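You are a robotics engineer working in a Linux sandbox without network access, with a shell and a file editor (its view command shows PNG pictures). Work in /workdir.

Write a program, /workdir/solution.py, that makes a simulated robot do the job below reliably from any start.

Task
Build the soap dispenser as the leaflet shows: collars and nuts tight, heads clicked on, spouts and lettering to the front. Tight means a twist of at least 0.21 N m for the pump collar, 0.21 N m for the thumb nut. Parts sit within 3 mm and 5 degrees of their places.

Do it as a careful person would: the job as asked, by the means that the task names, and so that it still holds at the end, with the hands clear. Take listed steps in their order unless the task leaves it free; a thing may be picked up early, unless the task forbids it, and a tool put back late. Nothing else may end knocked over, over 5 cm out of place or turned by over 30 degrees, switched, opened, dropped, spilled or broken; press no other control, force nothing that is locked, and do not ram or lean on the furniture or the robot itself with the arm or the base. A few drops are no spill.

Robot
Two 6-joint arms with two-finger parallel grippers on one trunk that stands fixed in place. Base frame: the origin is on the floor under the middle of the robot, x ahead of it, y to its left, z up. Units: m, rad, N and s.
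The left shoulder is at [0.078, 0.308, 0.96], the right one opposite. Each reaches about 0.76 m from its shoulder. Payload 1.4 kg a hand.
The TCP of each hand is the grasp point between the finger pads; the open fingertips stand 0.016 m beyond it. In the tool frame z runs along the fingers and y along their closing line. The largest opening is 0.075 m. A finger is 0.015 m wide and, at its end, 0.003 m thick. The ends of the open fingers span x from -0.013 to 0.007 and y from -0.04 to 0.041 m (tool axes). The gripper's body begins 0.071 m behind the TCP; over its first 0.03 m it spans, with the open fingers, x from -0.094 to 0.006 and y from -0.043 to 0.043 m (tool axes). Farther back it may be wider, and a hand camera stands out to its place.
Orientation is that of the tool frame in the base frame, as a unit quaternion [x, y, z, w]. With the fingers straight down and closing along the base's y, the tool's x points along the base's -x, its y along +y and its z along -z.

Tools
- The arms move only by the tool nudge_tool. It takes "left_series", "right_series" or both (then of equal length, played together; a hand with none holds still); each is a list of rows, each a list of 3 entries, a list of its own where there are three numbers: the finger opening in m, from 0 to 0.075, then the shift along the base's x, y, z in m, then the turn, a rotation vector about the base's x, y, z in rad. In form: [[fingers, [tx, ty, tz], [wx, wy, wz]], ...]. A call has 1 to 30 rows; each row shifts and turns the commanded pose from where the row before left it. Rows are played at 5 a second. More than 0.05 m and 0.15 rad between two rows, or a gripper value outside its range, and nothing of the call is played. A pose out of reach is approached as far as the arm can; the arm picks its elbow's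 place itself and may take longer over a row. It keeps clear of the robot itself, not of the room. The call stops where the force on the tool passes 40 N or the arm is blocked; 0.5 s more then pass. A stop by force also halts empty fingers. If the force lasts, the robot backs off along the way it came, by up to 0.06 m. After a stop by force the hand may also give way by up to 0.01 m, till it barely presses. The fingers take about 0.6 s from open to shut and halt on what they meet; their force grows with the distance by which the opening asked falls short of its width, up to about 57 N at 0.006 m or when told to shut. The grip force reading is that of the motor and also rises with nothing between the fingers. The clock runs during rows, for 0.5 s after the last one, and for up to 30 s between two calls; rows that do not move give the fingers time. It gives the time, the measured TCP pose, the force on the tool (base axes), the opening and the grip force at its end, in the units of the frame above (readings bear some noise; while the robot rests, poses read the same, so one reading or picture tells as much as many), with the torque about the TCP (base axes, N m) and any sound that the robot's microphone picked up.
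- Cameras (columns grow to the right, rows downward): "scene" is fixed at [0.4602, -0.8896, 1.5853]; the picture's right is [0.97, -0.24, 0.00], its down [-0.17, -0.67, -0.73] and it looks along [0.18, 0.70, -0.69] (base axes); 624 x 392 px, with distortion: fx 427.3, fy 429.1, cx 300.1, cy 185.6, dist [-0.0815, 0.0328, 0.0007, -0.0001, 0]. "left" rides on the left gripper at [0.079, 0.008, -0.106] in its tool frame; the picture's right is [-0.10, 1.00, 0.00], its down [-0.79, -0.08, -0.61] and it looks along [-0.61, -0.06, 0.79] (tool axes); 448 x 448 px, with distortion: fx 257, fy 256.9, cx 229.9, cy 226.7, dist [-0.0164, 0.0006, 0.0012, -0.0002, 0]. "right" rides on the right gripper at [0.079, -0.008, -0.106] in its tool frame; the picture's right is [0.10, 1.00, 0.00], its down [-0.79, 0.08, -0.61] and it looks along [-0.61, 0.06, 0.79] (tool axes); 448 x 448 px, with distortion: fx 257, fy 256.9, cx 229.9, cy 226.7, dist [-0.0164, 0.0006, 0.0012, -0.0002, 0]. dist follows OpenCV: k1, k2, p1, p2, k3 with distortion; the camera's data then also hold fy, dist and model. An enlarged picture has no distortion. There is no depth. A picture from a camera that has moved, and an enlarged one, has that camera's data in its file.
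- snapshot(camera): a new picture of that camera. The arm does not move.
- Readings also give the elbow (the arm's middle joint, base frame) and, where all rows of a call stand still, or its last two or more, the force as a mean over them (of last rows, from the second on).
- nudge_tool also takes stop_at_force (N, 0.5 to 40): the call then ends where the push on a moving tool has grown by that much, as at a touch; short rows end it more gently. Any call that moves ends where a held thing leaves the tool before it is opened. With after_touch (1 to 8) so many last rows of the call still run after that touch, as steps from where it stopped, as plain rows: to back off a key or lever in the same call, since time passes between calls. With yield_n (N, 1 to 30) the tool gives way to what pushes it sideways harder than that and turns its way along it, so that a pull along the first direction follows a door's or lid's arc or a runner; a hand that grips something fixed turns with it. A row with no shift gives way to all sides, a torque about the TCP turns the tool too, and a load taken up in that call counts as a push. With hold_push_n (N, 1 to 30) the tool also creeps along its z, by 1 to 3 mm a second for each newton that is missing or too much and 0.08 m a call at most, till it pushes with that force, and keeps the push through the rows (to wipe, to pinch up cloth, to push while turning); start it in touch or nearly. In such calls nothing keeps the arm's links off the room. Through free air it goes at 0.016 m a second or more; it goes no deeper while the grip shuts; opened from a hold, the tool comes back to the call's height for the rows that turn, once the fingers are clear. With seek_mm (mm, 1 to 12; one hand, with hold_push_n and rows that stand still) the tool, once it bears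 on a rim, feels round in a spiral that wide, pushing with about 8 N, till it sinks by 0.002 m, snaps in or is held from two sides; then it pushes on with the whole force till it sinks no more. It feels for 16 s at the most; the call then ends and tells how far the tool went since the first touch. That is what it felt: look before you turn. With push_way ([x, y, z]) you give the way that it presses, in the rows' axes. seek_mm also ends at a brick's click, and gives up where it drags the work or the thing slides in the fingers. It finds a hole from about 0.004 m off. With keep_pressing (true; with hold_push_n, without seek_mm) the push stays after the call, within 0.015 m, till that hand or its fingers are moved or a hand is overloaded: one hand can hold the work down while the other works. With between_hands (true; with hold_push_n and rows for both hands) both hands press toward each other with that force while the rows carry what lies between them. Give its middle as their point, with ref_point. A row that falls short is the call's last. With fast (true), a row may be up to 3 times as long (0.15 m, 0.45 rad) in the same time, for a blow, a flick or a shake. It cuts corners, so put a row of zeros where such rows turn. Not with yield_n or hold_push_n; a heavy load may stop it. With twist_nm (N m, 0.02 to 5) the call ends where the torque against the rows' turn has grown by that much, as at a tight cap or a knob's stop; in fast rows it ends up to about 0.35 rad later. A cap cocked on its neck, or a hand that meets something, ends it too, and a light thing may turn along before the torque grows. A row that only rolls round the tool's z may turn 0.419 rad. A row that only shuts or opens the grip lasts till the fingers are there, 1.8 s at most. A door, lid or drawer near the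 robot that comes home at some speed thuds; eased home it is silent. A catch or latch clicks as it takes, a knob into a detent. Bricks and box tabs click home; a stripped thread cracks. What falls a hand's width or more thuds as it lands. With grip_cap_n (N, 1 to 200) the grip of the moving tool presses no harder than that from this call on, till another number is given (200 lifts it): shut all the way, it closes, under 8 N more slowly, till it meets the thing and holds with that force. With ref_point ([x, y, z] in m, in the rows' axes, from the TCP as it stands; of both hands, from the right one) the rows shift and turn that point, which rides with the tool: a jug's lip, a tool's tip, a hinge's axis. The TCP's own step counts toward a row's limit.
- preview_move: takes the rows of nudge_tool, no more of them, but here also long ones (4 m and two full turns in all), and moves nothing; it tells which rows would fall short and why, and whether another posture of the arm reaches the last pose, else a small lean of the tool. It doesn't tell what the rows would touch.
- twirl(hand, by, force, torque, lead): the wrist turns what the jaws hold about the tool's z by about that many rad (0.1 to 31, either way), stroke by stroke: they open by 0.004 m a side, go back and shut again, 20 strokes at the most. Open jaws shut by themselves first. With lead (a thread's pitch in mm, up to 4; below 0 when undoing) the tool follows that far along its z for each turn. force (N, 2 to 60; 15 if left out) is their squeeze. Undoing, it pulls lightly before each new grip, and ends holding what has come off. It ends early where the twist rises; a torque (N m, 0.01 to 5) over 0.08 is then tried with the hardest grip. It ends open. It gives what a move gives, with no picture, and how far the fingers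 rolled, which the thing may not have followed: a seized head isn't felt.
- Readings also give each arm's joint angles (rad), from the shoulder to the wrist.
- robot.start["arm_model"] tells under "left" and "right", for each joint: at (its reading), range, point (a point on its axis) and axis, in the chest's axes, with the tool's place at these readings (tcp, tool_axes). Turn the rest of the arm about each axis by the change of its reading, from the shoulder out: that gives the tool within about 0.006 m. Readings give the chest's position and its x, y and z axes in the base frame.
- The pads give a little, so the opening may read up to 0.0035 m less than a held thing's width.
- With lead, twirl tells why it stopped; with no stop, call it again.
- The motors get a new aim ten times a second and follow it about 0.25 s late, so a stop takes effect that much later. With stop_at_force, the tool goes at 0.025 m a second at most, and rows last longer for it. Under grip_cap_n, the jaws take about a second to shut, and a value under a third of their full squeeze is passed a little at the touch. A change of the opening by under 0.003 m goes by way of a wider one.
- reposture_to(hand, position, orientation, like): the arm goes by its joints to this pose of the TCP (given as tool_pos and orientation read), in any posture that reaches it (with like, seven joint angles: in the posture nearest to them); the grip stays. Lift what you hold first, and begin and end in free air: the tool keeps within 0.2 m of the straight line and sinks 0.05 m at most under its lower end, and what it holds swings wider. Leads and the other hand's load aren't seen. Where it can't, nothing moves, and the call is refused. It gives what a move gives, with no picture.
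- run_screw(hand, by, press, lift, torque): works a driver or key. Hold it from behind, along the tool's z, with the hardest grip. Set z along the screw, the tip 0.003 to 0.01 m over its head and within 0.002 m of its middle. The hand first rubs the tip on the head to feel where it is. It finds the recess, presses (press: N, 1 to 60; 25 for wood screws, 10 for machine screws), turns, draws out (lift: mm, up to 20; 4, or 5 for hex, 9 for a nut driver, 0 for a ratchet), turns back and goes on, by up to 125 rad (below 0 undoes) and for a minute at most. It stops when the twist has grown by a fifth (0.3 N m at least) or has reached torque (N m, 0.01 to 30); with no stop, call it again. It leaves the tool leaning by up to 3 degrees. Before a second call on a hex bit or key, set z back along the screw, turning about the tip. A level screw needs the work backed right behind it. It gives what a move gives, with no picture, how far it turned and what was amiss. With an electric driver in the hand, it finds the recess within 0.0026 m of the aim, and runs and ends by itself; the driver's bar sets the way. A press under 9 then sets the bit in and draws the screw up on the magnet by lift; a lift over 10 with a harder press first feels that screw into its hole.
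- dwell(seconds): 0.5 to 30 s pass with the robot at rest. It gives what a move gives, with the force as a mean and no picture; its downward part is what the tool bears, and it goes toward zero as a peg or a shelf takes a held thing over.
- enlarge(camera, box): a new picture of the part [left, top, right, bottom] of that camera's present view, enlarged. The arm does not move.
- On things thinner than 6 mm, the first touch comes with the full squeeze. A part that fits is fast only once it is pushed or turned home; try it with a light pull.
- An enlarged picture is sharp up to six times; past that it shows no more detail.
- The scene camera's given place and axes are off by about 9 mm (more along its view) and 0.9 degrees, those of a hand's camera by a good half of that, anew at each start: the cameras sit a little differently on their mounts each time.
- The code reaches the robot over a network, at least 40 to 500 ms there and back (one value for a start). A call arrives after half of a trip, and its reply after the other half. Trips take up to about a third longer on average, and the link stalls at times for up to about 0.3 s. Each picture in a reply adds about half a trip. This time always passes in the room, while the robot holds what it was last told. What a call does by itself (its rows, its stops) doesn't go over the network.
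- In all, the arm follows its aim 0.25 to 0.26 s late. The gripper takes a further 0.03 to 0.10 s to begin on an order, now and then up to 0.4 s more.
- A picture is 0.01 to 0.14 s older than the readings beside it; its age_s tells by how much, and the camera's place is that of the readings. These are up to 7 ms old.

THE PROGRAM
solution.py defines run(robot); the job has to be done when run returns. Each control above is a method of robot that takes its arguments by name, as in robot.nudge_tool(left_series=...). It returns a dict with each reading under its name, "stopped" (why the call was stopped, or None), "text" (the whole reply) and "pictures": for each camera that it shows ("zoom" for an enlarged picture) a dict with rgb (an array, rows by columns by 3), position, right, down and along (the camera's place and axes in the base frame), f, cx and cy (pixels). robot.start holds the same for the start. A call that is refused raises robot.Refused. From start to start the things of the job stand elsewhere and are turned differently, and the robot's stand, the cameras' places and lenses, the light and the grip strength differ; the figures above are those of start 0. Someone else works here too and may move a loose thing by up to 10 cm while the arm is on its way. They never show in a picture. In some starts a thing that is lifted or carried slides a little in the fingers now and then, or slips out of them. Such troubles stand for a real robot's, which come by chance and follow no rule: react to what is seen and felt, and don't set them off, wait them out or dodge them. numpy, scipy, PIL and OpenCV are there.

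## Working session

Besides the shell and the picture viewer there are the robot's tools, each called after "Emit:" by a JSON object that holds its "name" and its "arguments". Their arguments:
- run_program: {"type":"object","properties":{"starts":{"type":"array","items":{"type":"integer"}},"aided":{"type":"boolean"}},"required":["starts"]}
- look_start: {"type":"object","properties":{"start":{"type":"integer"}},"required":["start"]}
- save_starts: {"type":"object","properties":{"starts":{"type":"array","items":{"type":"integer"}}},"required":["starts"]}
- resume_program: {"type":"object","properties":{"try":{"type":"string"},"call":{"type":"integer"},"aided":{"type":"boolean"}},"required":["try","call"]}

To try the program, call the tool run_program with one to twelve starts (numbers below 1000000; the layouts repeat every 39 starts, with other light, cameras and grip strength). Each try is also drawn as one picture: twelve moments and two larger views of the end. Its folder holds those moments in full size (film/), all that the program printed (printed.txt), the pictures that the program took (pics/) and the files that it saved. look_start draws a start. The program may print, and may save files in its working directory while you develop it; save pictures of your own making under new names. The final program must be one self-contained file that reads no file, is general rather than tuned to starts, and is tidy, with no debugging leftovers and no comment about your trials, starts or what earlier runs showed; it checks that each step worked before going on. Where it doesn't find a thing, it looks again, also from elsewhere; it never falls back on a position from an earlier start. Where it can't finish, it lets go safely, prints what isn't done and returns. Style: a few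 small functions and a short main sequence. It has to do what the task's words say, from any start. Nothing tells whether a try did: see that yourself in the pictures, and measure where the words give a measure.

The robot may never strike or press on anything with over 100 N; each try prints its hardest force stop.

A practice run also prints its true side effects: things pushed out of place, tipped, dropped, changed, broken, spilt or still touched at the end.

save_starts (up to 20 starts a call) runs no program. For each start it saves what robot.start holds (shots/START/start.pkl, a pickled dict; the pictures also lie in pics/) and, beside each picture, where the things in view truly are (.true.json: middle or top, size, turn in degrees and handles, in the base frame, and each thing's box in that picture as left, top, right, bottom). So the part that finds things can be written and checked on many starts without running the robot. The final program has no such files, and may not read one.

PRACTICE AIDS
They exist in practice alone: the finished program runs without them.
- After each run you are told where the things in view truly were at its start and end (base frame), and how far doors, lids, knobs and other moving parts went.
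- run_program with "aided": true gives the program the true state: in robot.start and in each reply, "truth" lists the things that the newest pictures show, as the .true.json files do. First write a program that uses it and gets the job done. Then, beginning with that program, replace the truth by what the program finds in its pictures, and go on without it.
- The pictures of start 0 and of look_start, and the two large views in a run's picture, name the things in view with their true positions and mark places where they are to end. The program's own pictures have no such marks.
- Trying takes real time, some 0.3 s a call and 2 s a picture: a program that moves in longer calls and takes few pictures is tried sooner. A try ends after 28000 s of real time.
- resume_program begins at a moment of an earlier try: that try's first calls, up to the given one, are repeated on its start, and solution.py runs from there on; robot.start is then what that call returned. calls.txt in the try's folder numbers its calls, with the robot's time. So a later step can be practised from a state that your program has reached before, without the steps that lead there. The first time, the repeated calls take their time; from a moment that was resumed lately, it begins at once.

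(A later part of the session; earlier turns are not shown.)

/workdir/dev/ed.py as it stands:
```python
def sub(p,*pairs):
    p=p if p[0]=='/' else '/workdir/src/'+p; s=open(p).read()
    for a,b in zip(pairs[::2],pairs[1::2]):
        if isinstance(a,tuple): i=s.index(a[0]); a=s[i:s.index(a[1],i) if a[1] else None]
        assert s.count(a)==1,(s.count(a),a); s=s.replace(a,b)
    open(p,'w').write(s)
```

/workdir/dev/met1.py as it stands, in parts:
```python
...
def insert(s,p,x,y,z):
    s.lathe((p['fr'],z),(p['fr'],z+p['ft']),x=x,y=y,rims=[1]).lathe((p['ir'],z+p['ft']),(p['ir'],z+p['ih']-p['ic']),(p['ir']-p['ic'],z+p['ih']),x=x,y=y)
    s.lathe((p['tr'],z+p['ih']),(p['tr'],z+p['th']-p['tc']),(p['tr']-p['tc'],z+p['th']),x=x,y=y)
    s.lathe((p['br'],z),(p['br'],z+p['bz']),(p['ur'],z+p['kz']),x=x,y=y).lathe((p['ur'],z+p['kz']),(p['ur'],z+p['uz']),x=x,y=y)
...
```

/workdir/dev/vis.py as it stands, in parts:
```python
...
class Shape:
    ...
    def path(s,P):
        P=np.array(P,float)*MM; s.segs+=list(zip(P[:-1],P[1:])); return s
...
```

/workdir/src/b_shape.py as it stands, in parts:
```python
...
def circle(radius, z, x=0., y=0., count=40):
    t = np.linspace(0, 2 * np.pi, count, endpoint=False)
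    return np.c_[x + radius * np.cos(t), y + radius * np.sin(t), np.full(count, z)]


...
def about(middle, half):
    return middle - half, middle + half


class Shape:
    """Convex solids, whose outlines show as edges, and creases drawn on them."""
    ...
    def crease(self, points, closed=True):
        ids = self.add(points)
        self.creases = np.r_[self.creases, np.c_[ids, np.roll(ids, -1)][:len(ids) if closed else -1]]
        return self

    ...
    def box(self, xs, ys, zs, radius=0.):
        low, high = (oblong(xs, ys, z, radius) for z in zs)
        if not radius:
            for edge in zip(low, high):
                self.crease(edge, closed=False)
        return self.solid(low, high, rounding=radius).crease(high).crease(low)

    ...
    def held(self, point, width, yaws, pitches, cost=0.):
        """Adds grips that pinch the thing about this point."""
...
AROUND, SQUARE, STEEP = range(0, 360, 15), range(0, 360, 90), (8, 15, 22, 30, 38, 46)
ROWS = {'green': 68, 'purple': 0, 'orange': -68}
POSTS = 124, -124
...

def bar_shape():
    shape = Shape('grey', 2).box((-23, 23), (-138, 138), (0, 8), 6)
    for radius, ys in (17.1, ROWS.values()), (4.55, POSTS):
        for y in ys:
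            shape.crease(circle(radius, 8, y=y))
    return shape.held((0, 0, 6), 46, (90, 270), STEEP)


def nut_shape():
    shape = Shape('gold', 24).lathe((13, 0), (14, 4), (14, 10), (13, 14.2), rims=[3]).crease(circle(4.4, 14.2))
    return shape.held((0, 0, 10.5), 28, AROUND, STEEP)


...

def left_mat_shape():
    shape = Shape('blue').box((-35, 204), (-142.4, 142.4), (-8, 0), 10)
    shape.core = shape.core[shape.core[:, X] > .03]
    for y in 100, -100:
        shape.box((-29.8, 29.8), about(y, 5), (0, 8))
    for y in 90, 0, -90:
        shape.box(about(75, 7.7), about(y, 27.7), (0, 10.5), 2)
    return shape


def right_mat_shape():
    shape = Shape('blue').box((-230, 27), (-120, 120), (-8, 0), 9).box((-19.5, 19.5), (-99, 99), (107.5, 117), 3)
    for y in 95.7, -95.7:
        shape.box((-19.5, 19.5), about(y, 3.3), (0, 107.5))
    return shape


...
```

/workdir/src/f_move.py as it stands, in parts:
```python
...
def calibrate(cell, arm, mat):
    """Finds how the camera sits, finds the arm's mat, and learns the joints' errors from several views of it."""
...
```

```bash
cd /workdir && cat src/f_move.py dev/wrap.py dev/mock.py dev/build.py dev/m1.py dev/ed.py
```

```text
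# ---------------------------------------------------------------- moving without touching

def obstacles(cell, *but):
    fixed = [(cell.shelf, np.eye(4))]
    if cell.mats[1].local is not None:
        fixed.append((cell.room, cell.mats[1].pose()))
    return fixed + [(thing.shape, thing.pose()) for thing in cell.known(*but)]


def clearance(balls, poses, bodies, far=.05):
    """For each pose, the least distance from spheres in its frame to these bodies."""
    centres = balls[:, :3] @ poses[:, :3, :3].swapaxes(1, 2) + poses[:, None, :3, 3]
    radii, room = np.tile(balls[:, 3], (len(poses), 1)), np.full(centres.shape[:2], far)
    for shape, pose in bodies:
        local = apply(inv(pose), centres)
        near = (abs(local - shape.middle()) < np.ptp(shape.points, axis=0) / 2 + far + radii[..., None]).all(2)
        room[near] = np.minimum(room[near], shape.distance(local[near]) - radii[near])
    return room.min(1)


def as_balls(points):
    return np.c_[points, np.zeros(len(points))]


def laden_balls(arm):
    load = [as_balls(apply(arm.held.local, arm.held.shape.cloud))] if arm.held else []
    return np.concatenate([hand_balls(arm.width), hand_balls(max(arm.width, arm.opening)), *load])


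def raised(arm, T, height):
    """A pose within reach that is like T, but at least so high."""
    outward = unit((T[:3, 3] - arm.base) * [1, 1, 0])
    lift = UP * max(height - T[Z, 3], 0)
    options = np.array([nudged(T, np.r_[lift - .06 * k * outward * DEG * 6, np.cross(outward, UP) * k * 3 * DEG])
                        for k in range(16)])
    return options[np.minimum(arm.slack(options), .03).argmax()]


def go(cell, arm, target, hold=3):
    """Takes the hand to a pose by the lowest way that keeps clear of everything."""
    here, balls, bodies, ways = arm.pose(), laden_balls(arm), obstacles(cell, arm.held), []
    for height in 0, .85, .9, .95, 1, 1.05, 1.1:
        ends = [raised(arm, T, height) for T in (here, target)]
        for corners in ([target],) if not height else ([*ends, target], [ends[0], home(arm), ends[1], target]):
            joints = [arm.joints(), *solve_joints(arm.base, np.array(corners))]
            poses = np.array([joint_frames(arm.base, q)[-1] for a, b in zip(joints, joints[1:])
                              for q in np.linspace(a, b, int(abs(b - a).max() / .035) + 2)])
            along = np.r_[0, np.cumsum(np.linalg.norm(np.diff(poses[:, :3, 3], axis=0), axis=1))]
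            room = clearance(balls, poses, bodies)
            wanted = np.minimum(np.minimum(room[0] + .2 * along, room[-1] + .2 * (along[-1] - along)), .03)
            ways.append((along[-1] + 60 * max((wanted - room).max() - .002, 0), room.min() - min(room[0], room[-1], 0), corners))
            if ways[-1][0] == along[-1]:
                break
        if ways[-1][0] == along[-1]:
            break
    _, least, corners = min(ways, key=lambda way: way[0])
    if least < -.002:
        raise Trouble(f'the {arm.name} hand has no free way')
    arm.sweep(corners, hold=hold)


def home(arm):
    return hand_at([.27, .34 * arm.side, 1.07], 0, 15 * DEG)


def take_turn(cell, arm):
    """Sends the other arm home before this one works."""
    other = cell.arms[arm is cell.left]
    if np.linalg.norm(gap(other.pose(), home(other))[:3]) > .06:
        go(cell, other, home(other), hold=0)


def vantage(cell, arm, point, distance, yaw=0., pitch=15., room=.035):
    """A free pose from which the camera sees a point well, near the given yaw off the arm's line and pitch."""
    line = np.arctan2(*(point - arm.base)[1::-1])
    options = np.array(list(itertools.product(range(-90, 91, 15), range(-16, 57, 8), (8, 16, 24), (1, 1.15, 1.3, 1.6))))
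    poses = np.array([hand_at([0, 0, 0], line + a * DEG, b * DEG) for a, b, _, _ in options])
    sight = np.c_[-np.sin(options[:, 2] * DEG), 0 * options[:, 2], np.cos(options[:, 2] * DEG)] * options[:, 3:] * distance
    poses[:, :3, 3] = point - np.einsum('nij,nj->ni', poses[:, :3, :3], sight + arm.mount[:3, 3])
    costs = (((options - [yaw, pitch, 18, 1]) / [30, 15, 10, .25]) ** 2).sum(1)
    order = np.argsort(costs)
    order = order[arm.slack(poses[order]) > .06][:150]
    order = order[clearance(laden_balls(arm), poses[order], obstacles(cell, arm.held), room + .001) > room]
    return poses[order[0]] if len(order) else None


def view_from(cell, arm, point, distance, yaw=0., pitch=15., room=.035):
    pose = vantage(cell, arm, np.asarray(point), distance, yaw, pitch, room)
    if pose is not None:
        take_turn(cell, arm)
        go(cell, arm, pose)
    return pose is not None


# ---------------------------------------------------------------- finding things

def centre(thing):
    return apply(thing.pose(), thing.shape.middle())


def within(point, radius):
    return lambda places: np.linalg.norm((places - point)[:, :2], axis=1) < radius


def on_table(cell):
    def region(places):
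        x, y, _ = apply(inv(cell.mats[1].pose()), places).T
        return (x > -.29) & (x < np.where(y > .42, .22, .07)) & (y > -.4) & (y < 1.03)
    return region


def confirm(cell, arm, thing, **options):
    """Searches again, from near by and enlarged, where a thing was glimpsed, and learns from what is seen."""
    place, size = centre(thing), np.linalg.norm(np.ptp(thing.shape.points, axis=0))
    for yaw in 0, 40:
        if view_from(cell, arm, place, .2 + .55 * size, yaw, 10, .05):
            view = arm.photograph(place[None], .02 + size * .6)
            fit = cell.discover(view, arm, thing, within(place, .03 + size / 4), nests=nests(cell, thing), **options)
            if fit:
                cell.belief.learn(arm.camera, thing, fit.pose, fit.weight, fit.pull)
                return True
    thing.parent, thing.local = None, None
    return False


def comb(cell, things, lookouts, region, distance=.4, **options):
    """Looks at places (arm, point, yaw) one after another until all these things are found."""
    for arm, point, yaw in lookouts:
        if things and view_from(cell, arm, point, distance, yaw, 10):
            view = arm.photograph()
            glimpsed = [thing for thing in things if cell.discover(view, arm, thing, region, **options)]
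            things = [thing for thing in things if thing not in glimpsed or not confirm(cell, arm, thing, **options)]
    if things:
        raise Trouble('cannot find the ' + ', '.join(thing.name for thing in things))


def calibrate(cell, arm, mat):
    """Finds how the camera sits, finds the arm's mat, and learns the joints' errors from several views of it."""
    for opening in .02, .04, .03, .012:
        arm.grip(opening)
        if cell.measure_fingers(arm) and opening > .02:
            break
    arm.opening = WIDEST
    lookouts = [(arm, [x, y * arm.side, TABLE], 0) for y in (.3, .45, .15) for x in (.43, .55, .33)]
    comb(cell, [mat], lookouts, lambda places: places[:, Y] * arm.side > 0, .46, sector=20 * DEG)
    for yaw, pitch, distance in (0, 30, .4), (-60, 15, .38), (-30, -5, .36), (60, 15, .38), (30, 35, .36):
        if view_from(cell, arm, centre(mat) * [1, 1, 0] + UP * TABLE, distance, yaw, pitch, .05):
            cell.look(arm, mat)


def nests(cell, thing):
    """Where a part may sit in the kit's holders: (mat, pose on it)."""
    left, right = cell.mats
    if thing in cell.plates:
        return [(left, shift(.075, y, 0)) for y in (.09, 0, -.09)]
    if thing in cell.inserts:
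        return [(right, shift(0, y, .004)) for y in (.062, 0, -.062)]
    return [(left, shift(0, 0, .008))] if thing is cell.bar else []


def take_stock(cell, arm, mat, things):
    """Finds the small parts on and around a mat."""
    middle = centre(mat) * [1, 1, 0] + UP * (TABLE + .02)
    for yaw, aside in (0, 0), (-35, .05), (35, -.05), (0, -.12), (0, .12):
        if things and view_from(cell, arm, middle + [0, aside, 0], .3, yaw):
            view = arm.photograph(apply(mat.pose(), mat.shape.points), .02 + abs(aside))
            cell.measure(view, arm, mat)
            for thing in list(things):
                fit = cell.discover(view, arm, thing, within(middle, .17 + abs(aside)), nests=nests(cell, thing))
                if fit:
                    cell.belief.learn(arm.camera, thing, fit.pose, fit.weight, fit.pull)
                    things.remove(thing)
    return things


def table_lookouts(cell, point):
    """Places from which to search the table, those near a point first."""
    places = apply(cell.mats[1].pose(), [(x, y, 0) for x in (-.17, .03) for y in (-.2, .05, .3, .55, .8)])
    places = sorted(places, key=lambda place: np.linalg.norm(place - point))
    return [(cell.arms[int(place[Y] < -.05)], place, yaw) for yaw in (0, 45, -45) for place in places]


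def survey(cell):
    for arm in cell.arms:
        arm.sweep([home(arm)])
    for arm, mat in zip(cell.arms, cell.mats):
        calibrate(cell, arm, mat)
    missing = take_stock(cell, cell.right, cell.mats[1], cell.inserts + cell.collars + cell.nuts + cell.heads)
    between_mats = (centre(cell.mats[0]) + centre(cell.mats[1])) / 2 * [1, 1, 0] + UP * TABLE
    lookouts = [(cell.right, between_mats, 0), *table_lookouts(cell, between_mats)]
    comb(cell, [cell.bracket], lookouts, on_table(cell), .42)
    for arm in cell.right, cell.left:
        if view_from(cell, arm, centre(cell.bracket), .36, 0, 20):
            cell.look(arm, cell.bracket)
    missing += take_stock(cell, cell.left, cell.mats[0], cell.plates + [cell.bar])
    comb(cell, cell.refills + missing, table_lookouts(cell, centre(cell.mats[0]) + [.1, 0, 0]), on_table(cell), .4)


# ================================================================ development wrapper
import pickle, time, os, traceback, zlib, base64, io
np.set_printoptions(precision=1, suppress=True, linewidth=220)
DEV = dict(t=0., n=0, pic=0, fits=[], truth={}, log=[], t0=time.time())
def say(*a):
    DEV['log'].append('%6.1f c%d ' % (DEV['t'], DEV['n']) + ' '.join(str(x) for x in a))
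    with open('log.txt', 'a') as f: f.write(DEV['log'][-1] + '\n')
class Spy:
    def __init__(s, robot): s.r, s.start, s.Refused = robot, robot.start, robot.Refused
    def __getattr__(s, name):
        def call(**k):
            r = getattr(s.r, name)(**k); DEV['n'] += 1; DEV['t'] = r.get('time', DEV['t']); DEV['last'] = r
            if r.get('pictures'): DEV['pic'] = DEV['n']; DEV['picture'] = r['pictures'].get('zoom'); DEV['now'] = r.get('truth', [])
            if r.get('stopped'): say('STOPPED', r['stopped'])
            for line in r['text'].split('\n'):
                if line.split(':')[0].split('_')[0] not in ('time', 'left', 'right', 'chest position', 'chest axes') and name != 'enlarge' and line.strip(): say('   >', line[:260])
            return r
        return call
def fmt(T): return '(%.1f %.1f %.1f | %.1f %.1f %.1f)' % (*T[:3, 3] * 1e3, *log6(T)[3:] / DEG)
def fmt6(d): return '(%.2f %.2f %.2f | %.2f %.2f %.2f)' % (*d[:3] * 1e3, *d[3:] / DEG)
def overlay(view, shape, T, good=True):
    if not hasattr(view, 'dbg'): view.dbg = np.clip(255 * (view.smooth[..., ::-1] / 255) ** .75, 0, 255).astype(np.uint8); view.no = DEV['pic']
    o = Outline(view, shape, T, 3)
    if len(o.points):
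        for u, w in zip(o.project(T)[0], o.match(T, 1.2)[1]):
            x, y = np.round(u).astype(int); view.dbg[y, x] = ((0, 255, 0) if w > .15 else (255, 0, 255)) if good else (0, 0, 255)
    cv2.imwrite('v%04d.jpg' % view.no, view.dbg[::-1, ::-1], [cv2.IMWRITE_JPEG_QUALITY, 88, cv2.IMWRITE_JPEG_SAMPLING_FACTOR, cv2.IMWRITE_JPEG_SAMPLING_FACTOR_444] if hasattr(cv2, 'IMWRITE_JPEG_SAMPLING_FACTOR') else [])
_best_fit = best_fit
def best_fit(view, shape, expected, cov, count=3):
    DEV['fit'] = f = _best_fit(view, shape, expected, cov, count); DEV['exp'] = expected, cov; return f
def tell(f): return 'none' if f is None else 'sc %.2f tint %.2f n %d sur %.1f' % (f.score, f.tint, f.count, f.surprise)
def truth_miss(thing):
    c = centre(thing); key = thing.name.split()[-1 if thing.name[-1].isalpha() else 0]
    ts = [t for t in DEV.get('now', []) if key in t['name']]
    if not ts: return ''
    t = min(ts, key=lambda t: np.linalg.norm(c - t['centre'])); return 'truth %s tilt %s' % ((c - t['centre']) * 1e3, t['tilt'])
_measure = Cell.measure
def measure(s, view, arm, thing):
    DEV['fit'] = None; t = time.process_time(); good = _measure(s, view, arm, thing); f = DEV['fit']; e, cov = DEV['exp']
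    overlay(view, thing.shape, f.pose if f and f.score else e, good)
    DEV['fits'].append(dict(pic=view.no, name=thing.name, exp=e, cov=cov, pose=f and f.pose, good=good, screens=[(DEV['names'].get(id(a)), b, c) for a, b, c in view.screens], widths=[a.width for a in s.arms]))
    say(' fit', arm.name[0], thing.name, 'OK' if good else 'BAD', tell(f), 'moved', fmt6(log6(inv(e) @ s.belief.expect(arm.camera, thing)[0])), truth_miss(thing), '%.1fs' % (time.process_time() - t))
    return good
Cell.measure = measure
_discover = Cell.discover
def discover(s, view, arm, thing, *a, **k):
    t = time.process_time(); f = _discover(s, view, arm, thing, *a, **k)
    if f: s.hang_screens(view, arm, thing); overlay(view, thing.shape, f.pose)
    say(' discover', arm.name[0], thing.name, tell(f), fmt(arm.camera.pose() @ f.pose) if f else '', truth_miss(thing) if f else '', '%.1fs' % (time.process_time() - t)); return f
Cell.discover = discover
_fingers = Cell.measure_fingers
def measure_fingers(s, arm):
    good = _fingers(s, arm); say(' fingers', arm.name, good, tell(DEV['fit']), fmt6(gap(arm.mount, arm.camera.local))); return good
Cell.measure_fingers = measure_fingers
def checkpoint(cell, tag, **extra):
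    state = dict(cov=cell.belief.cov, members=[], extra=extra, call=DEV['n'], tag=tag)
    ms = cell.belief.members
    for m in ms:
        state['members'].append({k: (('member', ms.index(v)) if isinstance(v, (Thing, Arm)) else v) for k, v in vars(m).items() if k not in ('robot', 'belief', 'shape', 'lens', 'slot') and type(v).__name__ not in ('Seat', 'Grip')})
    state['lens'] = [{k: (np.zeros(len(v), np.uint8) if k == 'rgb' else v) for k, v in a.lens.items()} for a in cell.arms]
    pickle.dump(state, open('cp_%04d.pkl' % DEV['n'], 'wb')); say('CHECKPOINT', tag)
def restore(robot, blob):
    state = pickle.loads(zlib.decompress(base64.b85decode(blob))); robot.start = dict(robot.start, pictures=dict(zip(('left', 'right'), state['lens'])))
    cell = Cell(robot); cell.belief.cov = state['cov']; ms = cell.belief.members; DEV['n'] = state['call']
    for m, d in zip(ms, state['members']):
        for k, v in d.items(): setattr(m, k, ms[v[1]] if isinstance(v, tuple) and v[0] == 'member' else v)
    return cell, state
def traced(name, show=lambda *a, **k: ''):
    f = globals()[name]
    def g(*a, **k):
        say(name, *[x.name for x in a if hasattr(x, 'name')], show(*a, **k))
        try: return f(*a, **k)
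        except Trouble as e:
            if not hasattr(e, 'told'): e.told = 1; say('TROUBLE in', name, e)
            raise
    globals()[name] = g
def run(robot):
    robot = Spy(robot); cell = None
    try:
        cell, state = restore(robot, STATE) if STATE else (Cell(robot), None)
        DEV['names'] = {id(m.shape): m.name for m in cell.belief.members if getattr(m, 'shape', None)}
        dev_main(cell, state)
    except Exception:
        say(traceback.format_exc()); print(traceback.format_exc()[-300:])
    finally:
        pickle.dump(DEV['fits'], open('fits.pkl', 'wb'))
        if cell: checkpoint(cell, 'end')
        print('t %.0f calls %d real %.0f' % (DEV['t'], DEV['n'], time.time() - DEV['t0']))
"""python3 dev/mock.py LAYOUT [seed]: runs solution.py against a kinematic stand-in (no contacts)."""
import sys,os,json,pickle
lay=int(sys.argv[1]); out='/workdir/dev/mock%d'%lay; os.system(f'rm -rf {out}; mkdir -p {out}'); os.chdir(out)
exec(compile(open('/workdir/solution.py').read(),'solution.py','exec'))
rng=np.random.default_rng(int(sys.argv[2]) if len(sys.argv)>2 else lay)
RGB={'green':(50,130,70),'purple':(120,85,160),'orange':(190,110,25),'gold':(170,150,50),'blue':(70,110,140),'grey':(170,170,170),'black':(18,18,18),None:(30,30,30)}
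class Mock:
    class Refused(Exception): pass
    def __init__(s):
        s.start=pickle.load(open(f'/workdir/shots/{lay%20}/start.pkl','rb')); T={}
        for c in('scene','left','right'):
            for t in json.load(open(f'/workdir/shots/{lay%20}/pics/000_{c}.true.json'))['things']: T[t['name'],tuple(t['centre'])]=t
        g=lambda n:sorted([t for t in T.values() if n in t['name']],key=lambda t:t['centre'][1]); P=lambda t,z:shift(*t['centre'][:2],z)@turn(Z,(t['yaw']+90)*DEG)
        R=P(g('insert')[1],.758); L=P(g('lock')[0],.758); s.things=[['rmat',right_mat_shape(),R],['lmat',left_mat_shape(),L],['bracket',bracket_shape(),P(g('bracket')[0],.75)@shift(.006,0,0)],['bar',bar_shape(),L@shift(0,0,.008)]]
        for k,c in zip((1,0,-1),('orange','green','purple')):
            s.things+=[['plate '+c,plate_shape(c),L@shift(.075,.09*k,0)],['insert',insert_shape(),R@shift(0,.062*k,.004)],['collar',collar_shape(),R@shift(-.067,.07*k,0)],['head',head_shape(),R@shift(-.125,.07*k,0)]]
            if k: s.things.append(['nut',nut_shape(),R@shift(-.2,.035*k,0)])
            t=g({'green':'shampoo','purple':'conditioner','orange':'body wash'}[c]+' refill')[0]; sh=refill_shape(c)
            if t['tilt']>45 or lay>=20 and rng.random()<.6:
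                p=P(t,.75 if t['tilt']>45 else t['centre'][2]-.062)@(turn(Z,rng.uniform(0,7)) if lay>=20 else np.eye(4))@sh.rests[2 if t['centre'][2]>.773 else 1]
            else: p=P(t,t['centre'][2]-.062)
            s.things.append(['refill '+c,sh,p])
        s.t=0; s.A={}
        for n,y in(('left',.3),('right',-.3)):
            a=s.A[n]=type('A',(),{})(); a.base=np.array([.06,y,.96]); a.cmd=shift(s.start[n+'_tool_pos']); a.cmd[:3,:3]=Rotation.from_quat(s.start[n+'_orientation']).as_matrix()
            a.q=solve_joints(a.base,a.cmd); a.off=rng.normal(0,.025,6); a.mount=inv(a.cmd)@camera_pose(s.start['pictures'][n]); a.true=nudged(a.mount,rng.normal(0,1,6)*doubt(4,4,.3,.3)); a.w=.075; a.held=None; a.band=DEAD_BAND*rng.uniform(.85,1.15,6); a.way=np.zeros(6)
    def tool(s,a): return joint_frames(a.base,a.q+a.off+(ERRORS[1]*gravity_torques(joint_frames(a.base,a.q)))+ERRORS[2]*a.way)[-1]
    def reply(s,**k):
        r=dict(time=s.t,stopped=None,text='',pictures={}); r.update(k)
        for n,a in s.A.items():
            F=joint_frames(a.base,a.q); T=F[-1]; w=-np.linalg.solve(joint_twists(F,T[:3,3]).T,STIFFNESS*(solve_joints(a.base,a.cmd)-a.q))
            r.update({n+'_tool_pos':T[:3,3],n+'_orientation':Rotation.from_matrix(T[:3,:3]).as_quat(),n+'_gripper_width':a.w,n+'_gripper_force':57*bool(a.held),n+'_force':w[:3],n+'_ft_torque':w[3:]})
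        return r
    def nudge_tool(s,left_series=None,right_series=None,**k):
        for n,rows in(('left',left_series),('right',right_series)):
            a=s.A[n]; hit={}
            for w,d,r in rows or ():
                assert 0<=w<=.075 and np.linalg.norm(d)<.0501*(3 if k.get('fast') else 1) and len(rows)<=30
                a.cmd=nudged(a.cmd,np.r_[d,r]); c=solve_joints(a.base,a.cmd); q=np.clip(a.q,c-a.band,c+a.band); a.way=np.where(q!=a.q,np.sign(q-a.q),a.way); a.q=q; s.t+=.2; T=s.tool(a)
                if a.held and w>a.w: s.drop(a.held[0]); a.held=None
                if a.held: a.held[0][2]=T@a.held[1]; continue
                for th in s.things[2:] if w<a.w else ():
                    p=apply(inv(T)@th[2],np.r_[th[1].cloud,th[1].points]); p=p[(abs(p[:,0]+3)<11)&(p[:,2]<16)&(p[:,2]>-8)&(abs(p[:,1])<a.w/2+.001)] if 0 else p[(abs(p[:,0]+.003)<.011)&(p[:,2]<.016)&(p[:,2]>-.008)&(abs(p[:,1])<a.w/2+.001)]
                    if len(p) and np.ptp(p[:,1])>w:
                        w=np.ptp(p[:,1]); a.held=th,shift(0,-(p[:,1].max()+p[:,1].min())/2,0)@inv(T)@th[2]; th[2]=T@a.held[1]; break
                a.w=w
                for th in s.things:
                    c=clearance(hand_balls(a.w),T[None],[th[1:]])[0]
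                    if c<-.002 and not(a.held and a.held[0] is th): hit[th[0]]=min(hit.get(th[0],0),c)
            if hit: say('MOCK HIT',hit)
        s.t+=.8; return s.reply()
    def drop(s,th):
        say('MOCK released',th[0],fmt(inv(s.things[2][2])@th[2]),'world',fmt(th[2]))
        low=apply(th[2],th[1].points)[:,2].min()
        if low<.775 and s.things[2][1].distance(apply(inv(s.things[2][2])@th[2],th[1].middle()[None]*[1,1,0]))[0]>.003 or th[0]=='bracket':
            rest=max((r@u for r in th[1].rests for u in th[1].turns),key=lambda r:r[2,:3]@th[2][2,:3]); c=apply(th[2],th[1].middle()); on=any(m[1].distance(apply(inv(m[2]),np.r_[c[:2],.755][None]))[0]<0 for m in s.things[:2])
            T=turn(Z,heading(th[2]@inv(rest)))@rest; T[:2,3]+=(c-apply(T,th[1].middle()))[:2]; T[2,3]+=.75+.008*on; th[2]=T
    def enlarge(s,camera,box):
        a=s.A[camera]; L=s.start['pictures'][camera]; k=448/(box[2]-box[0]); f=L['f']*k; c=(np.array([L['cx'],L['cy']])-box[:2])*k; C=inv(s.tool(a)@a.true); im=np.zeros((896,896,3),np.uint8); im[:]=(110,90,65); items=[]
        px=lambda P:np.round(((P[:,:2]/np.maximum(P[:,2:],.01)*f+c)*2+.5)*16).clip(-1e6,1e6).astype(np.int32)
        allt=[th[1:] for th in s.things]+[(hand_shape(round(b.w/MM)),s.tool(b)) for b in s.A.values()]; v=View(dict(f=f,cx=c[0],cy=c[1],rgb=im[:448,:448]))
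        for i,(sh,T) in enumerate(allt):
            for j,(ids,_,_) in enumerate(sh.solids):
                P=apply(C@T,sh.points[ids])
                if P[:,2].min()>.01: items.append((9 if i<2 and j==0 else 8 if i==2 and j==0 else np.linalg.norm(P.mean(0)),P,np.array(RGB[sh.colour])*(1-.09*(j%3))))
        for _,P,col in sorted(items,key=lambda e:-e[0]): cv2.fillConvexPoly(im,cv2.convexHull(px(P)),col.tolist(),8,4)
        v.screens=[(sh,C@T,0) for sh,T in allt]
        for sh,T in allt[:-2]:
            o=Outline(v,sh,C@T,1.)
            if len(o.points):
                u=px(apply(C@T,o.points))//16; u=u[((u>0)&(u<894)).all(1)]; keep=np.zeros((896,896),np.uint8); keep[u[:,1],u[:,0]]=1; sh.tmp=keep
                # a one-sided shade inside the creases
                cre=np.isin(o.pairs[:,0],sh.creases[:,0]); U,N,_=o.project(C@T)
                for d in(.25,.75,1.25,1.75,2.25,2.75,3.25):
                    u=np.round((U[cre]-N[cre]*d)*2+.5).astype(int).clip(0,895); im[u[:,1],u[:,0]]=np.array(RGB[sh.colour])*(.62+.1*d)+(25-7*d)*(sh.colour=='black')
        im=np.clip(cv2.resize(im,(448,448),interpolation=cv2.INTER_AREA)+rng.normal(0,1.5,(448,448,3)),0,255).astype(np.uint8); R=joint_frames(a.base,a.q)[-1]@a.mount; s.t+=.5
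        return s.reply(pictures={'zoom':dict(rgb=im,f=f,cx=c[0],cy=c[1],position=R[:3,3],right=R[:3,0],down=R[:3,1],along=R[:3,2])},truth=[dict(name=t[0],centre=apply(t[2],t[1].middle()),tilt=0) for t in s.things])
mock=Mock(); run(mock)
import sys,glob,zlib,base64
# build.py main.py [checkpoint]  -> dev solution ;  build.py final
src=''.join(open(f).read() for f in sorted(glob.glob('/workdir/src/[a-z]_*.py')))
if sys.argv[1]!='final':
    st=base64.b85encode(zlib.compress(open(sys.argv[2],'rb').read())).decode() if len(sys.argv)>2 else ''
    src+=open('/workdir/dev/wrap.py').read()+open(sys.argv[1]).read()+'\nSTATE = %r\n'%st
compile(src,'solution.py','exec'); open('/workdir/solution.py','w').write(src); print(src.count('\n'),'lines')
for n in('calibrate','take_stock','comb'): traced(n)
def dev_main(cell,state):
    survey(cell)
    for a in cell.arms: say(a.name,a.errors*1e3)
    for t in cell.known(): say(t.name,fmt(t.pose()))
def sub(p,*pairs):
    p=p if p[0]=='/' else '/workdir/src/'+p; s=open(p).read()
    for a,b in zip(pairs[::2],pairs[1::2]):
        if isinstance(a,tuple): i=s.index(a[0]); a=s[i:s.index(a[1],i) if a[1] else None]
        assert s.count(a)==1,(s.count(a),a); s=s.replace(a,b)
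    open(p,'w').write(s)
```

View /workdir/start0/pics/000_scene.png

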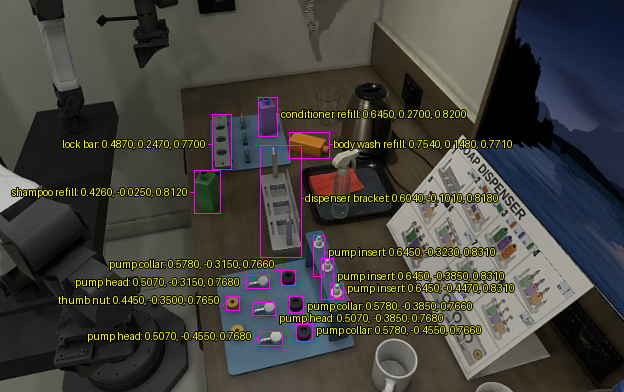

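```bash
cd /workdir && cat dev/met3.py dev/lib.py dev/mont.py; ls runs/010_start12 runs/010_start12/pics | head -120 | tr '\n' ' '
```

```text
__name__='x'; exec(open('/workdir/dev/met1.py').read())
D=dict(bw=23,bl=138,br=7,z0=8,z1=16,hr=17.2,sr=4.8,sy=124,hy=68,px=75,py=90,pt=2,pw=22,ph=30,ox=7,oy=27,oh=10,ry=100,rw=5,rx=32,mx0=-40,mx1=210,my=135,mr=8)
def make(p):
    s=Shape()
    s.box((-p['bw'],p['bw']),(-p['bl'],p['bl']),(p['z0'],p['z1']),p['br'])
    for k in(-1,0,1):
        s.crease(circle(p['hr'],p['z1'],0,k*p['hy']))
        s.box((p['px']-p['pt'],p['px']+p['pt']),(k*p['py']-p['pw'],k*p['py']+p['pw']),(0,p['ph']))
        s.box((p['px']-p['ox'],p['px']+p['ox']),(k*p['py']-p['oy'],k*p['py']+p['oy']),(0,p['oh']),2)
    for k in(-1,1):
        s.crease(circle(p['sr'],p['z1'],0,k*p['sy'])); s.box((-p['rx'],p['rx']),(k*p['ry']-p['rw'],k*p['ry']+p['rw']),(0,p['z0']))
    s.crease(oblong((p['mx0'],p['mx1']),(-p['my'],p['my']),0,p['mr']))
    return {'m':s}
S=make(D)['m']; par=dict(D); sd={k:1.5 for k in D if k not in('bl','py')}; obs=[]; g=0
for k in('mx0','mx1','my','mr','rx'): sd[k]=6
for run in('010_start12','010_start11','010_start1'):
    L,T=pickle.load(open(f'/workdir/runs/{run}/log.pkl','rb')); t=[t for t in T if t['name']=='lock bar'][0]
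    W=shift(*t['centre'][:2],.758)@turn(Z,(t['yaw']+90)*DEG)
    for i,e in enumerate(L):
        if e['tag']!='lmat': continue
        vs=[View(e['pic']),View(L[i+1]['pic'])]
        for v in vs: v.screens=[(FING,inv(e['mount']),.006)]
        T0=inv(camera_pose(e['pic']))@W; A=adjoint(inv(T0)); cov=A@np.diag(doubt(6,6,3,3)**2)@A.T+np.diag(doubt(2,2,1,2)**2)
        f=best_fit(vs[0],S,T0,cov,8); f=best_fit(vs[0],S,f.pose,np.diag(doubt(3,3,1,1)**2),4); print('%.2f'%f.score,end=' ')
        par['g%d'%g]=np.zeros(6); sd['g%d'%g]=np.array([.003]*3+[.02]*3)
        for v in vs: obs.append((v,'m',lambda q,A=f.pose,g=g:A@exp6(q['g%d'%g]),['g%d'%g],lambda q,S,m=e['mount']:[(FING,inv(m),.006)]))
        g+=1
par=bundle(par,sd,make,obs,sigs=(7,6,5,4,3,2,1.5,1.2,1.2)); S=make(par)['m']
sheet([draw(o[0],[(S,o[2](par))]) for o in obs[:12]],4)
import pickle,glob,time,sys,os
_src=os.environ.get('SRC','abc')
for _f in sorted(glob.glob('/workdir/src/[%s]_*.py'%_src)): exec(compile(open(_f).read(),_f,'exec'),globals())
np.set_printoptions(precision=2,suppress=True,linewidth=200)
def draw(view,items,scale=1,gain=1.3,flip=True):
    im=cv2.resize(np.clip(view.smooth[...,::-1]*float(gain),0,255).astype(np.uint8),None,fx=scale,fy=scale,interpolation=cv2.INTER_CUBIC)
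    for shape,T in items:
        o=Outline(view,shape,T,3 if scale==1 else 2)
        if len(o.points):
            for u,w in zip(o.project(T)[0],o.match(T,1.2)[1]):
                x,y=np.round((u+.5)*scale-.5).astype(int); im[y:y+scale,x:x+scale]=(0,255,0) if w>.15 else (255,0,255)
    return im[::-1,::-1].copy() if flip else im
def sheet(ims,cols,name='/workdir/dev/v.png'):
    ims=list(ims); h=max(i.shape[0] for i in ims); w=max(i.shape[1] for i in ims)
    ims=[cv2.copyMakeBorder(i,0,h-i.shape[0],0,w-i.shape[1],0) for i in ims]
    while len(ims)%cols: ims.append(ims[0]*0)
    cv2.imwrite(name,np.vstack([np.hstack(ims[k:k+cols]) for k in range(0,len(ims),cols)]))
def bundle(par,sd,make,obs,sigs=(4,3,2,2,1.5,1.2,1.2,1.2),quiet=False):
    """make(dims)->dict of shapes; par: dims (scalars) and poses (arrays); obs: (view, shape name, fn(par)->T, pose names, screens fn)"""
    par={k:np.array(v,float) for k,v in par.items()}; p0={k:v.copy() for k,v in par.items()}; idx={}; n=0
    for k in sd: idx[k]=n; n+=par[k].size
    W=np.concatenate([np.ones(par[k].size)/np.ravel(sd[k])**2 for k in sd]); flat=lambda p:np.concatenate([p[k].ravel() for k in sd])
    dims=[k for k in sd if par[k].ndim==0]
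    for sig in sigs:
        H=np.diag(W); g=-W*(flat(par)-flat(p0)); sc=[]; S=make(par); S2={k:make({**par,k:par[k]+.01}) for k in dims}
        for v,name,fn,names,scr in obs:
            T=fn(par); v.screens=scr(par,S) if scr else []; o=Outline(v,S[name],T,3)
            if len(o.points)<5: continue
            U,N,_=o.project(T); d,w,Jp=o.match(T,sig); sc.append(w.mean()); cols=[]; J=[]; P=o.points
            for nm in names:
                if nm in sd:
                    for i in range(par[nm].size):
                        q=dict(par); q[nm]=par[nm].copy(); q[nm].flat[i]+=1e-6; J.append(Jp@log6(inv(T)@fn(q))/1e-6); cols.append(idx[nm]+i)
            for k in dims:
                if abs(S2[k][name].points-S[name].points).max()>0:
                    o.bind(S2[k][name]); J.append(((v.pixels(apply(T,o.points))-U)*N).sum(1)/.01); cols.append(idx[k])
            J=np.array(J).T; w=w/sig**2/2; H[np.ix_(cols,cols)]+=J.T@(J*w[:,None]); g[cols]+=J.T@(w*d)
        x=np.linalg.solve(H,g)
        for k in sd: par[k]=par[k]+x[idx[k]:idx[k]+par[k].size].reshape(par[k].shape)
    e=np.sqrt(np.diag(np.linalg.inv(H)))
    if not quiet: print('score %.2f'%np.mean(sc),' '.join('%s=%.2f(%.2f)'%(k,par[k],e[idx[k]]) for k in dims))
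    return par
import sys,cv2,numpy as np
# mont.py out cols gain files...
out,cols,gain=sys.argv[1],int(sys.argv[2]),float(sys.argv[3])
ims=[cv2.imread(f) for f in sys.argv[4:]]
h=max(i.shape[0] for i in ims);w=max(i.shape[1] for i in ims)
T=[]
for i,f in zip(ims,sys.argv[4:]):
    c=np.zeros((h,w,3),np.uint8);c[:i.shape[0],:i.shape[1]]=np.clip(i*gain,0,255)
    cv2.putText(c,f.split('/')[-1][:-4],(3,12),0,.4,(0,255,255),1);T.append(c)
while len(T)%cols:T.append(T[0]*0)
cv2.imwrite(out,np.vstack([np.hstack(T[k:k+cols]) for k in range(0,len(T),cols)]))
runs/010_start12: calls.txt film film.png log.pkl pics printed.txt solution.py  runs/010_start12/pics: 000_left.json 000_left.png 000_right.json 000_right.png 000_scene.json 000_scene.png 005_zoom.json 005_zoom.png 007_zoom.json 007_zoom.png 009_zoom.json 009_zoom.png 013_zoom.json 013_zoom.png 015_zoom.json 015_zoom.png 017_zoom.json 017_zoom.png 020_zoom.json 020_zoom.png 022_zoom.json 022_zoom.png 023_zoom.json 023_zoom.png 024_zoom.json 024_zoom.png 025_zoom.json 025_zoom.png 028_zoom.json 028_zoom.png 029_zoom.json 029_zoom.png 030_zoom.json 030_zoom.png 031_zoom.json 031_zoom.png 034_zoom.json 034_zoom.png 035_zoom.json 035_zoom.png 036_zoom.json 036_zoom.png 037_zoom.json 037_zoom.png 040_zoom.json 040_zoom.png 041_zoom.json 041_zoom.png 042_zoom.json 042_zoom.png 043_zoom.json 043_zoom.png 047_zoom.json 047_zoom.png 050_zoom.json 050_zoom.png 052_zoom.json 052_zoom.png 055_zoom.json 055_zoom.png 058_zoom.json 058_zoom.png 060_zoom.json 060_zoom.png 061_zoom.json 061_zoom.png 064_zoom.json 064_zoom.png 065_zoom.json 065_zoom.png 068_zoom.json 068_zoom.png 069_zoom.json 069_zoom.png 
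```

```bash
cd /workdir && cat > /tmp/e.py <<'EOF'
import sys; sys.path.insert(0,'/workdir/dev')
from ed import sub
sub('b_shape.py',
("def bar_shape():","def nut_shape"),
'''def with_bar(shape, z):
    shape.box((-23, 23), (-138, 138), (z, z + 8), 6)
    for radius, ys in (17.1, ROWS.values()), (4.55, POSTS):
        for y in ys:
            shape.crease(circle(radius, z + 8, y=y))
    return shape


def bar_shape():
    return with_bar(Shape('grey', 2), 0).held((0, 0, 6), 46, (90, 270), STEEP)


''',
("def left_mat_shape():","def right_mat_shape"),
'''def left_mat_shape(stocked=False):
    shape = Shape('blue').box((-35, 204), (-142.4, 142.4), (-8, 0), 10)
    blue = shape.core[shape.core[:, X] > .04]
    for y in 100, -100:
        shape.box((-29.8, 29.8), about(y, 5), (0, 8))
    for y in 90, 0, -90:
        shape.box(about(75, 7.7), about(y, 27.7), (0, 10.5), 2)
        if stocked:
            shape.box(about(75, 1.95), about(y, 21.9), (0, 29.9))
    if stocked:
        with_bar(shape, 8)
    shape.core = blue
    return shape


''')
sub('e_cell.py',"left_mat_shape()","left_mat_shape(True)")
sub('f_move.py',"""        calibrate(cell, arm, mat)
""","""        calibrate(cell, arm, mat)
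    cell.mats[0].shape = left_mat_shape()
""")
EOF
python3 /tmp/e.py && python3 dev/build.py dev/m1.py && timeout 500 python3 dev/mock.py 12 && cut -c1-200 dev/mock12/log.txt | head -70
```

```text
1357 lines
t 101 calls 62 real 83
   5.8 c2 calibrate left left mat 
   7.3 c4  fingers left True sc 0.72 tint 1.00 n 204 sur 2.8 (-2.21 -5.49 -1.95 | 0.25 0.10 0.07)
   8.8 c6  fingers left True sc 0.72 tint 1.00 n 171 sur 0.7 (-2.51 -5.42 -1.81 | 0.28 0.17 0.09)
   8.8 c6 comb 
  11.3 c8  discover l left mat sc 0.38 tint 0.84 n 1085 sur 15.0 (320.5 207.8 784.3 | -2.4 -2.5 1.2) truth [26.7  3.3  9.7] tilt 0 2.2s
  14.0 c10  discover l left mat sc 0.39 tint 0.88 n 1367 sur 7.7 (317.6 201.1 779.2 | -3.3 -3.4 1.5) truth [ 31.1 -16.1   9.7] tilt 0 2.5s
  17.1 c12  fit l left mat OK sc 0.44 tint 0.80 n 1795 sur 3.0 moved (0.64 -0.31 -5.88 | -0.64 0.62 -0.16) truth [ 6.1 -1.7  9.7] tilt 0 0.5s
  21.2 c14  fit l left mat OK sc 0.32 tint 0.98 n 1577 sur 25.3 moved (1.57 5.73 -1.18 | 0.00 0.11 0.06) truth [ 6.5 -2.8  9.9] tilt 0 0.5s
  24.5 c16  fit l left mat OK sc 0.36 tint 0.98 n 1496 sur 23.8 moved (0.59 -0.69 -4.08 | -0.09 0.20 0.24) truth [ 6.   1.6 10. ] tilt 0 0.5s
  29.4 c18  fit l left mat OK sc 0.35 tint 0.89 n 1645 sur 28.2 moved (-0.35 -7.64 0.07 | -0.55 -0.10 -0.35) truth [ 5.6  0.9 10.1] tilt 0 0.5s
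  32.7 c20  fit l left mat OK sc 0.42 tint 0.75 n 1739 sur 20.0 moved (-2.41 -2.88 -3.26 | -0.63 0.23 0.37) truth [ 5.5  2.1 10.1] tilt 0 0.6s
  32.7 c20 calibrate right right mat 
  34.2 c22  fingers right True sc 0.69 tint 1.00 n 213 sur 2.8 (-1.93 -1.86 -2.81 | -0.08 0.28 -0.23)
  35.7 c24  fingers right True sc 0.71 tint 1.00 n 171 sur 1.1 (-2.24 -1.98 -2.55 | -0.11 0.34 -0.31)
  35.7 c24 comb 
  40.4 c27  discover r right mat sc 0.47 tint 0.94 n 503 sur 0.9 (498.8 -378.5 771.1 | 0.7 -1.4 0.3) truth [7.9 5.8 0. ] tilt 0 1.8s
  43.1 c29  discover r right mat sc 0.47 tint 0.94 n 730 sur 1.0 (498.4 -379.7 773.4 | 0.5 -1.7 0.2) truth [11.6  2.5  0. ] tilt 0 1.8s
  46.0 c31  fit r right mat OK sc 0.48 tint 0.94 n 1229 sur 3.8 moved (1.97 0.13 -3.33 | -0.21 0.40 -0.08) truth [ 0.3 -3.2 -0.1] tilt 0 0.4s
  50.1 c33  fit r right mat OK sc 0.41 tint 0.95 n 1159 sur 4.5 moved (-0.82 4.58 -0.29 | 0.20 -0.01 0.13) truth [-0.3 -1.5  0. ] tilt 0 0.4s
  53.4 c35  fit r right mat OK sc 0.43 tint 0.95 n 968 sur 2.3 moved (-0.76 0.90 -1.70 | -0.03 0.18 0.18) truth [-0.9 -0.7  0.1] tilt 0 0.4s
  58.3 c37  fit r right mat OK sc 0.48 tint 0.89 n 1125 sur 17.2 moved (-0.42 -5.07 0.79 | -0.12 -0.06 -0.17) truth [-1.8 -3.1 -0. ] tilt 0 0.3s
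  61.6 c39  fit r right mat OK sc 0.50 tint 0.92 n 1102 sur 5.1 moved (1.00 0.39 -0.79 | -0.09 -0.01 0.20) truth [-0.5 -3.6 -0.5] tilt 0 0.4s
  61.6 c39 take_stock right right mat 
  64.9 c41  fit r right mat OK sc 0.50 tint 0.94 n 677 sur 5.3 moved (-1.24 -1.00 -2.20 | -0.11 0.23 -0.09) truth [-0.7 -4.1 -0.6] tilt 0 0.2s
  64.9 c41  discover r insert 1 sc 0.52 tint 0.96 n 49 sur 0.2 (495.5 -328.6 762.2 | 0.4 -1.3 -0.9) truth [ 0.1 -5.8  0.2] tilt 0 0.3s
  64.9 c41  discover r insert 2 sc 0.46 tint 0.98 n 80 sur 0.1 (494.4 -390.5 762.0 | 0.2 -0.8 -0.9) truth [-0.8 -5.8 -0.1] tilt 0 0.3s
  64.9 c41  discover r insert 3 sc 0.45 tint 0.61 n 76 sur 0.0 (493.4 -452.2 761.7 | 0.2 -0.4 -0.9) truth [-1.8 -5.7 -0.3] tilt 0 0.2s
  64.9 c41  discover r collar 1 sc 0.48 tint 1.00 n 61 sur 0.1 (426.2 -459.0 758.1 | -0.0 0.0 -1.5) truth [-2.2 -3.7  0. ] tilt 0 0.3s
  64.9 c41  discover r collar 2 sc 0.42 tint 1.00 n 52 sur 0.2 (428.1 -388.7 758.1 | -0.0 0.0 1.5) truth [ 1.3 -3.2  0. ] tilt 0 0.3s
  64.9 c41  discover r collar 3 sc 0.42 tint 1.00 n 54 sur 0.0 (429.1 -319.3 758.1 | 0.0 0.0 -0.4) truth [ 1.6 -4.3  0. ] tilt 0 0.2s
  64.9 c41  discover r nut 1 sc 0.65 tint 1.00 n 41 sur 4.0 (295.6 -352.3 758.1 | 0.0 0.0 -3.0) truth [ 3.4 -2.4  0. ] tilt 0 0.4s
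  64.9 c41  discover r nut 2 sc 0.56 tint 1.00 n 68 sur 0.3 (294.9 -421.0 758.2 | 0.0 0.0 1.1) truth [ 0.3 -0.3  0. ] tilt 0 0.3s
  64.9 c41  discover r head 1 sc 0.43 tint 1.00 n 92 sur 0.1 (368.8 -456.9 758.0 | 0.0 0.0 -0.4) truth [-2.  -1.8  0. ] tilt 0 2.7s
  64.9 c41  discover r head 2 sc 0.42 tint 1.00 n 98 sur 0.3 (370.8 -317.8 758.0 | -0.0 0.0 -0.4) truth [ 1.8 -3.3  0. ] tilt 0 2.8s
  64.9 c41  discover r head 3 sc 0.42 tint 1.00 n 92 sur 0.2 (369.9 -387.4 757.9 | 0.0 0.0 -0.7) truth [ 0.9 -2.7  0. ] tilt 0 2.7s
  64.9 c41 comb 
  68.6 c43  discover r bracket sc 0.31 tint 1.00 n 602 sur 1.0 (453.4 -93.9 749.5 | 0.1 0.1 -4.9) truth [-0.3  1.3  0. ] tilt 0 6.9s
  71.3 c45  discover r bracket sc 0.33 tint 1.00 n 953 sur 4.5 (452.5 -92.3 747.4 | 0.2 0.4 -4.7) truth [-0.8 -2.8  0. ] tilt 0 4.3s
  73.8 c47  fit r bracket OK sc 0.34 tint 1.00 n 1356 sur 2.6 moved (-2.56 -1.38 -1.50 | -0.04 0.20 0.04) truth [ 5.1 -2.2 -0.3] tilt 0 0.5s
  80.5 c50  fit l bracket OK sc 0.28 tint 1.00 n 1318 sur 18.2 moved (-1.89 4.76 -3.84 | 0.52 0.91 1.60) truth [ 4.2 -3.4 -0.3] tilt 0 0.6s
  80.5 c50 take_stock left left mat 
  84.2 c52  fit l left mat OK sc 0.34 tint 0.86 n 894 sur 6.0 moved (-3.46 1.36 -1.15 | 0.27 0.40 -0.34) truth [ 6.  -0.8  0.9] tilt 0 0.3s
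  84.2 c52  discover l green plate sc 0.46 tint 1.00 n 56 sur 0.9 (384.4 223.0 758.9 | 0.8 -0.2 -0.1) truth [ 5.9 -0.8  0.8] tilt 0 0.3s
  84.2 c52  discover l purple plate sc 0.42 tint 1.00 n 50 sur 0.1 (383.8 134.3 758.7 | 0.1 -0.3 -0.6) truth [ 5.4 -0.8  0.7] tilt 0 0.3s
  84.2 c52  discover l orange plate sc 0.58 tint 1.00 n 64 sur 3.0 (385.0 311.8 759.0 | 1.3 -0.4 0.0) truth [ 6.4 -0.8  1. ] tilt 0 0.2s
  84.2 c52  discover l lock bar 1 sc 0.38 tint 1.00 n 452 sur 4.5 (309.6 225.5 766.8 | -0.1 -3.3 -0.6)  0.3s
  84.2 c52 comb 
  87.1 c54  discover l green refill sc 0.65 tint 0.82 n 63 sur 1.5 (582.8 153.0 770.3 | -61.5 74.0 61.6) truth [ 1.9 -5.2 -3. ] tilt 0 3.1s
  87.1 c54  discover l purple refill sc 0.74 tint 0.97 n 52 sur 9.1 (539.2 312.0 769.7 | 24.9 87.9 -25.0) truth [5.6 7.6 0. ] tilt 0 2.7s
  87.1 c54  discover l orange refill none   0.2s
  90.2 c56  discover l green refill sc 0.79 tint 1.00 n 178 sur 32.9 (579.8 150.0 764.8 | 12.4 122.1 122.0) truth [-2.8 -3.2  0. ] tilt 0 6.4s
  92.9 c58  discover l purple refill sc 0.73 tint 1.00 n 160 sur 1.9 (544.2 310.5 771.1 | 25.5 86.9 -25.2) truth [11. -3.  0.] tilt 0 6.3s
  97.0 c60  discover l orange refill sc 0.62 tint 1.00 n 71 sur 0.8 (285.9 -32.8 749.8 | 0.2 -0.2 -76.1) truth [ 8.7 -1.4  0. ] tilt 0 5.7s
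 100.5 c62  discover l orange refill sc 0.58 tint 1.00 n 217 sur 17.3 (282.2 -35.9 746.5 | -0.0 -0.7 -75.1) truth [ 2.9 -3.9  0. ] tilt 0 4.8s
 100.5 c62 left [[ -4.8  30.8  52.9 -18.5  45.1 -33.3]
 [  0.    0.8  -0.6  10.8   0.7   0. ]
 [ -5.4  -0.   -1.4  -1.1   0.6  -3.5]
 [ -0.   -2.7  -2.9   4.5  -1.    0.1]]
 100.5 c62 right [[-14.    8.8  32.3 -24.7  -8.1   3.4]
 [  0.    2.3   2.   11.4   4.6   0. ]
 [ -3.9  -0.7   0.4  -0.3  -0.8  -2.6]
 [ -0.   -0.4  -0.6  -0.4   0.5   0.6]]
 100.5 c62 left mat (309.8 224.9 758.8 | 0.1 -0.7 -0.2)
 100.5 c62 right mat (494.0 -388.5 758.3 | 0.3 -0.2 -0.5)
 100.5 c62 bracket (452.5 -91.8 750.0 | 0.4 0.3 -4.1)
 100.5 c62 green plate (385.1 223.4 759.8 | 0.8 -0.4 -0.0)
 100.5 c62 purple plate (384.7 134.6 759.7 | 0.1 -0.5 -0.5)
 100.5 c62 orange plate (385.6 312.2 759.9 | 1.3 -0.6 0.1)
 100.5 c62 green refill (582.9 149.5 773.6 | 11.1 121.8 121.5)
 100.5 c62 purple refill (541.9 310.8 771.1 | 25.4 87.2 -25.3)
```

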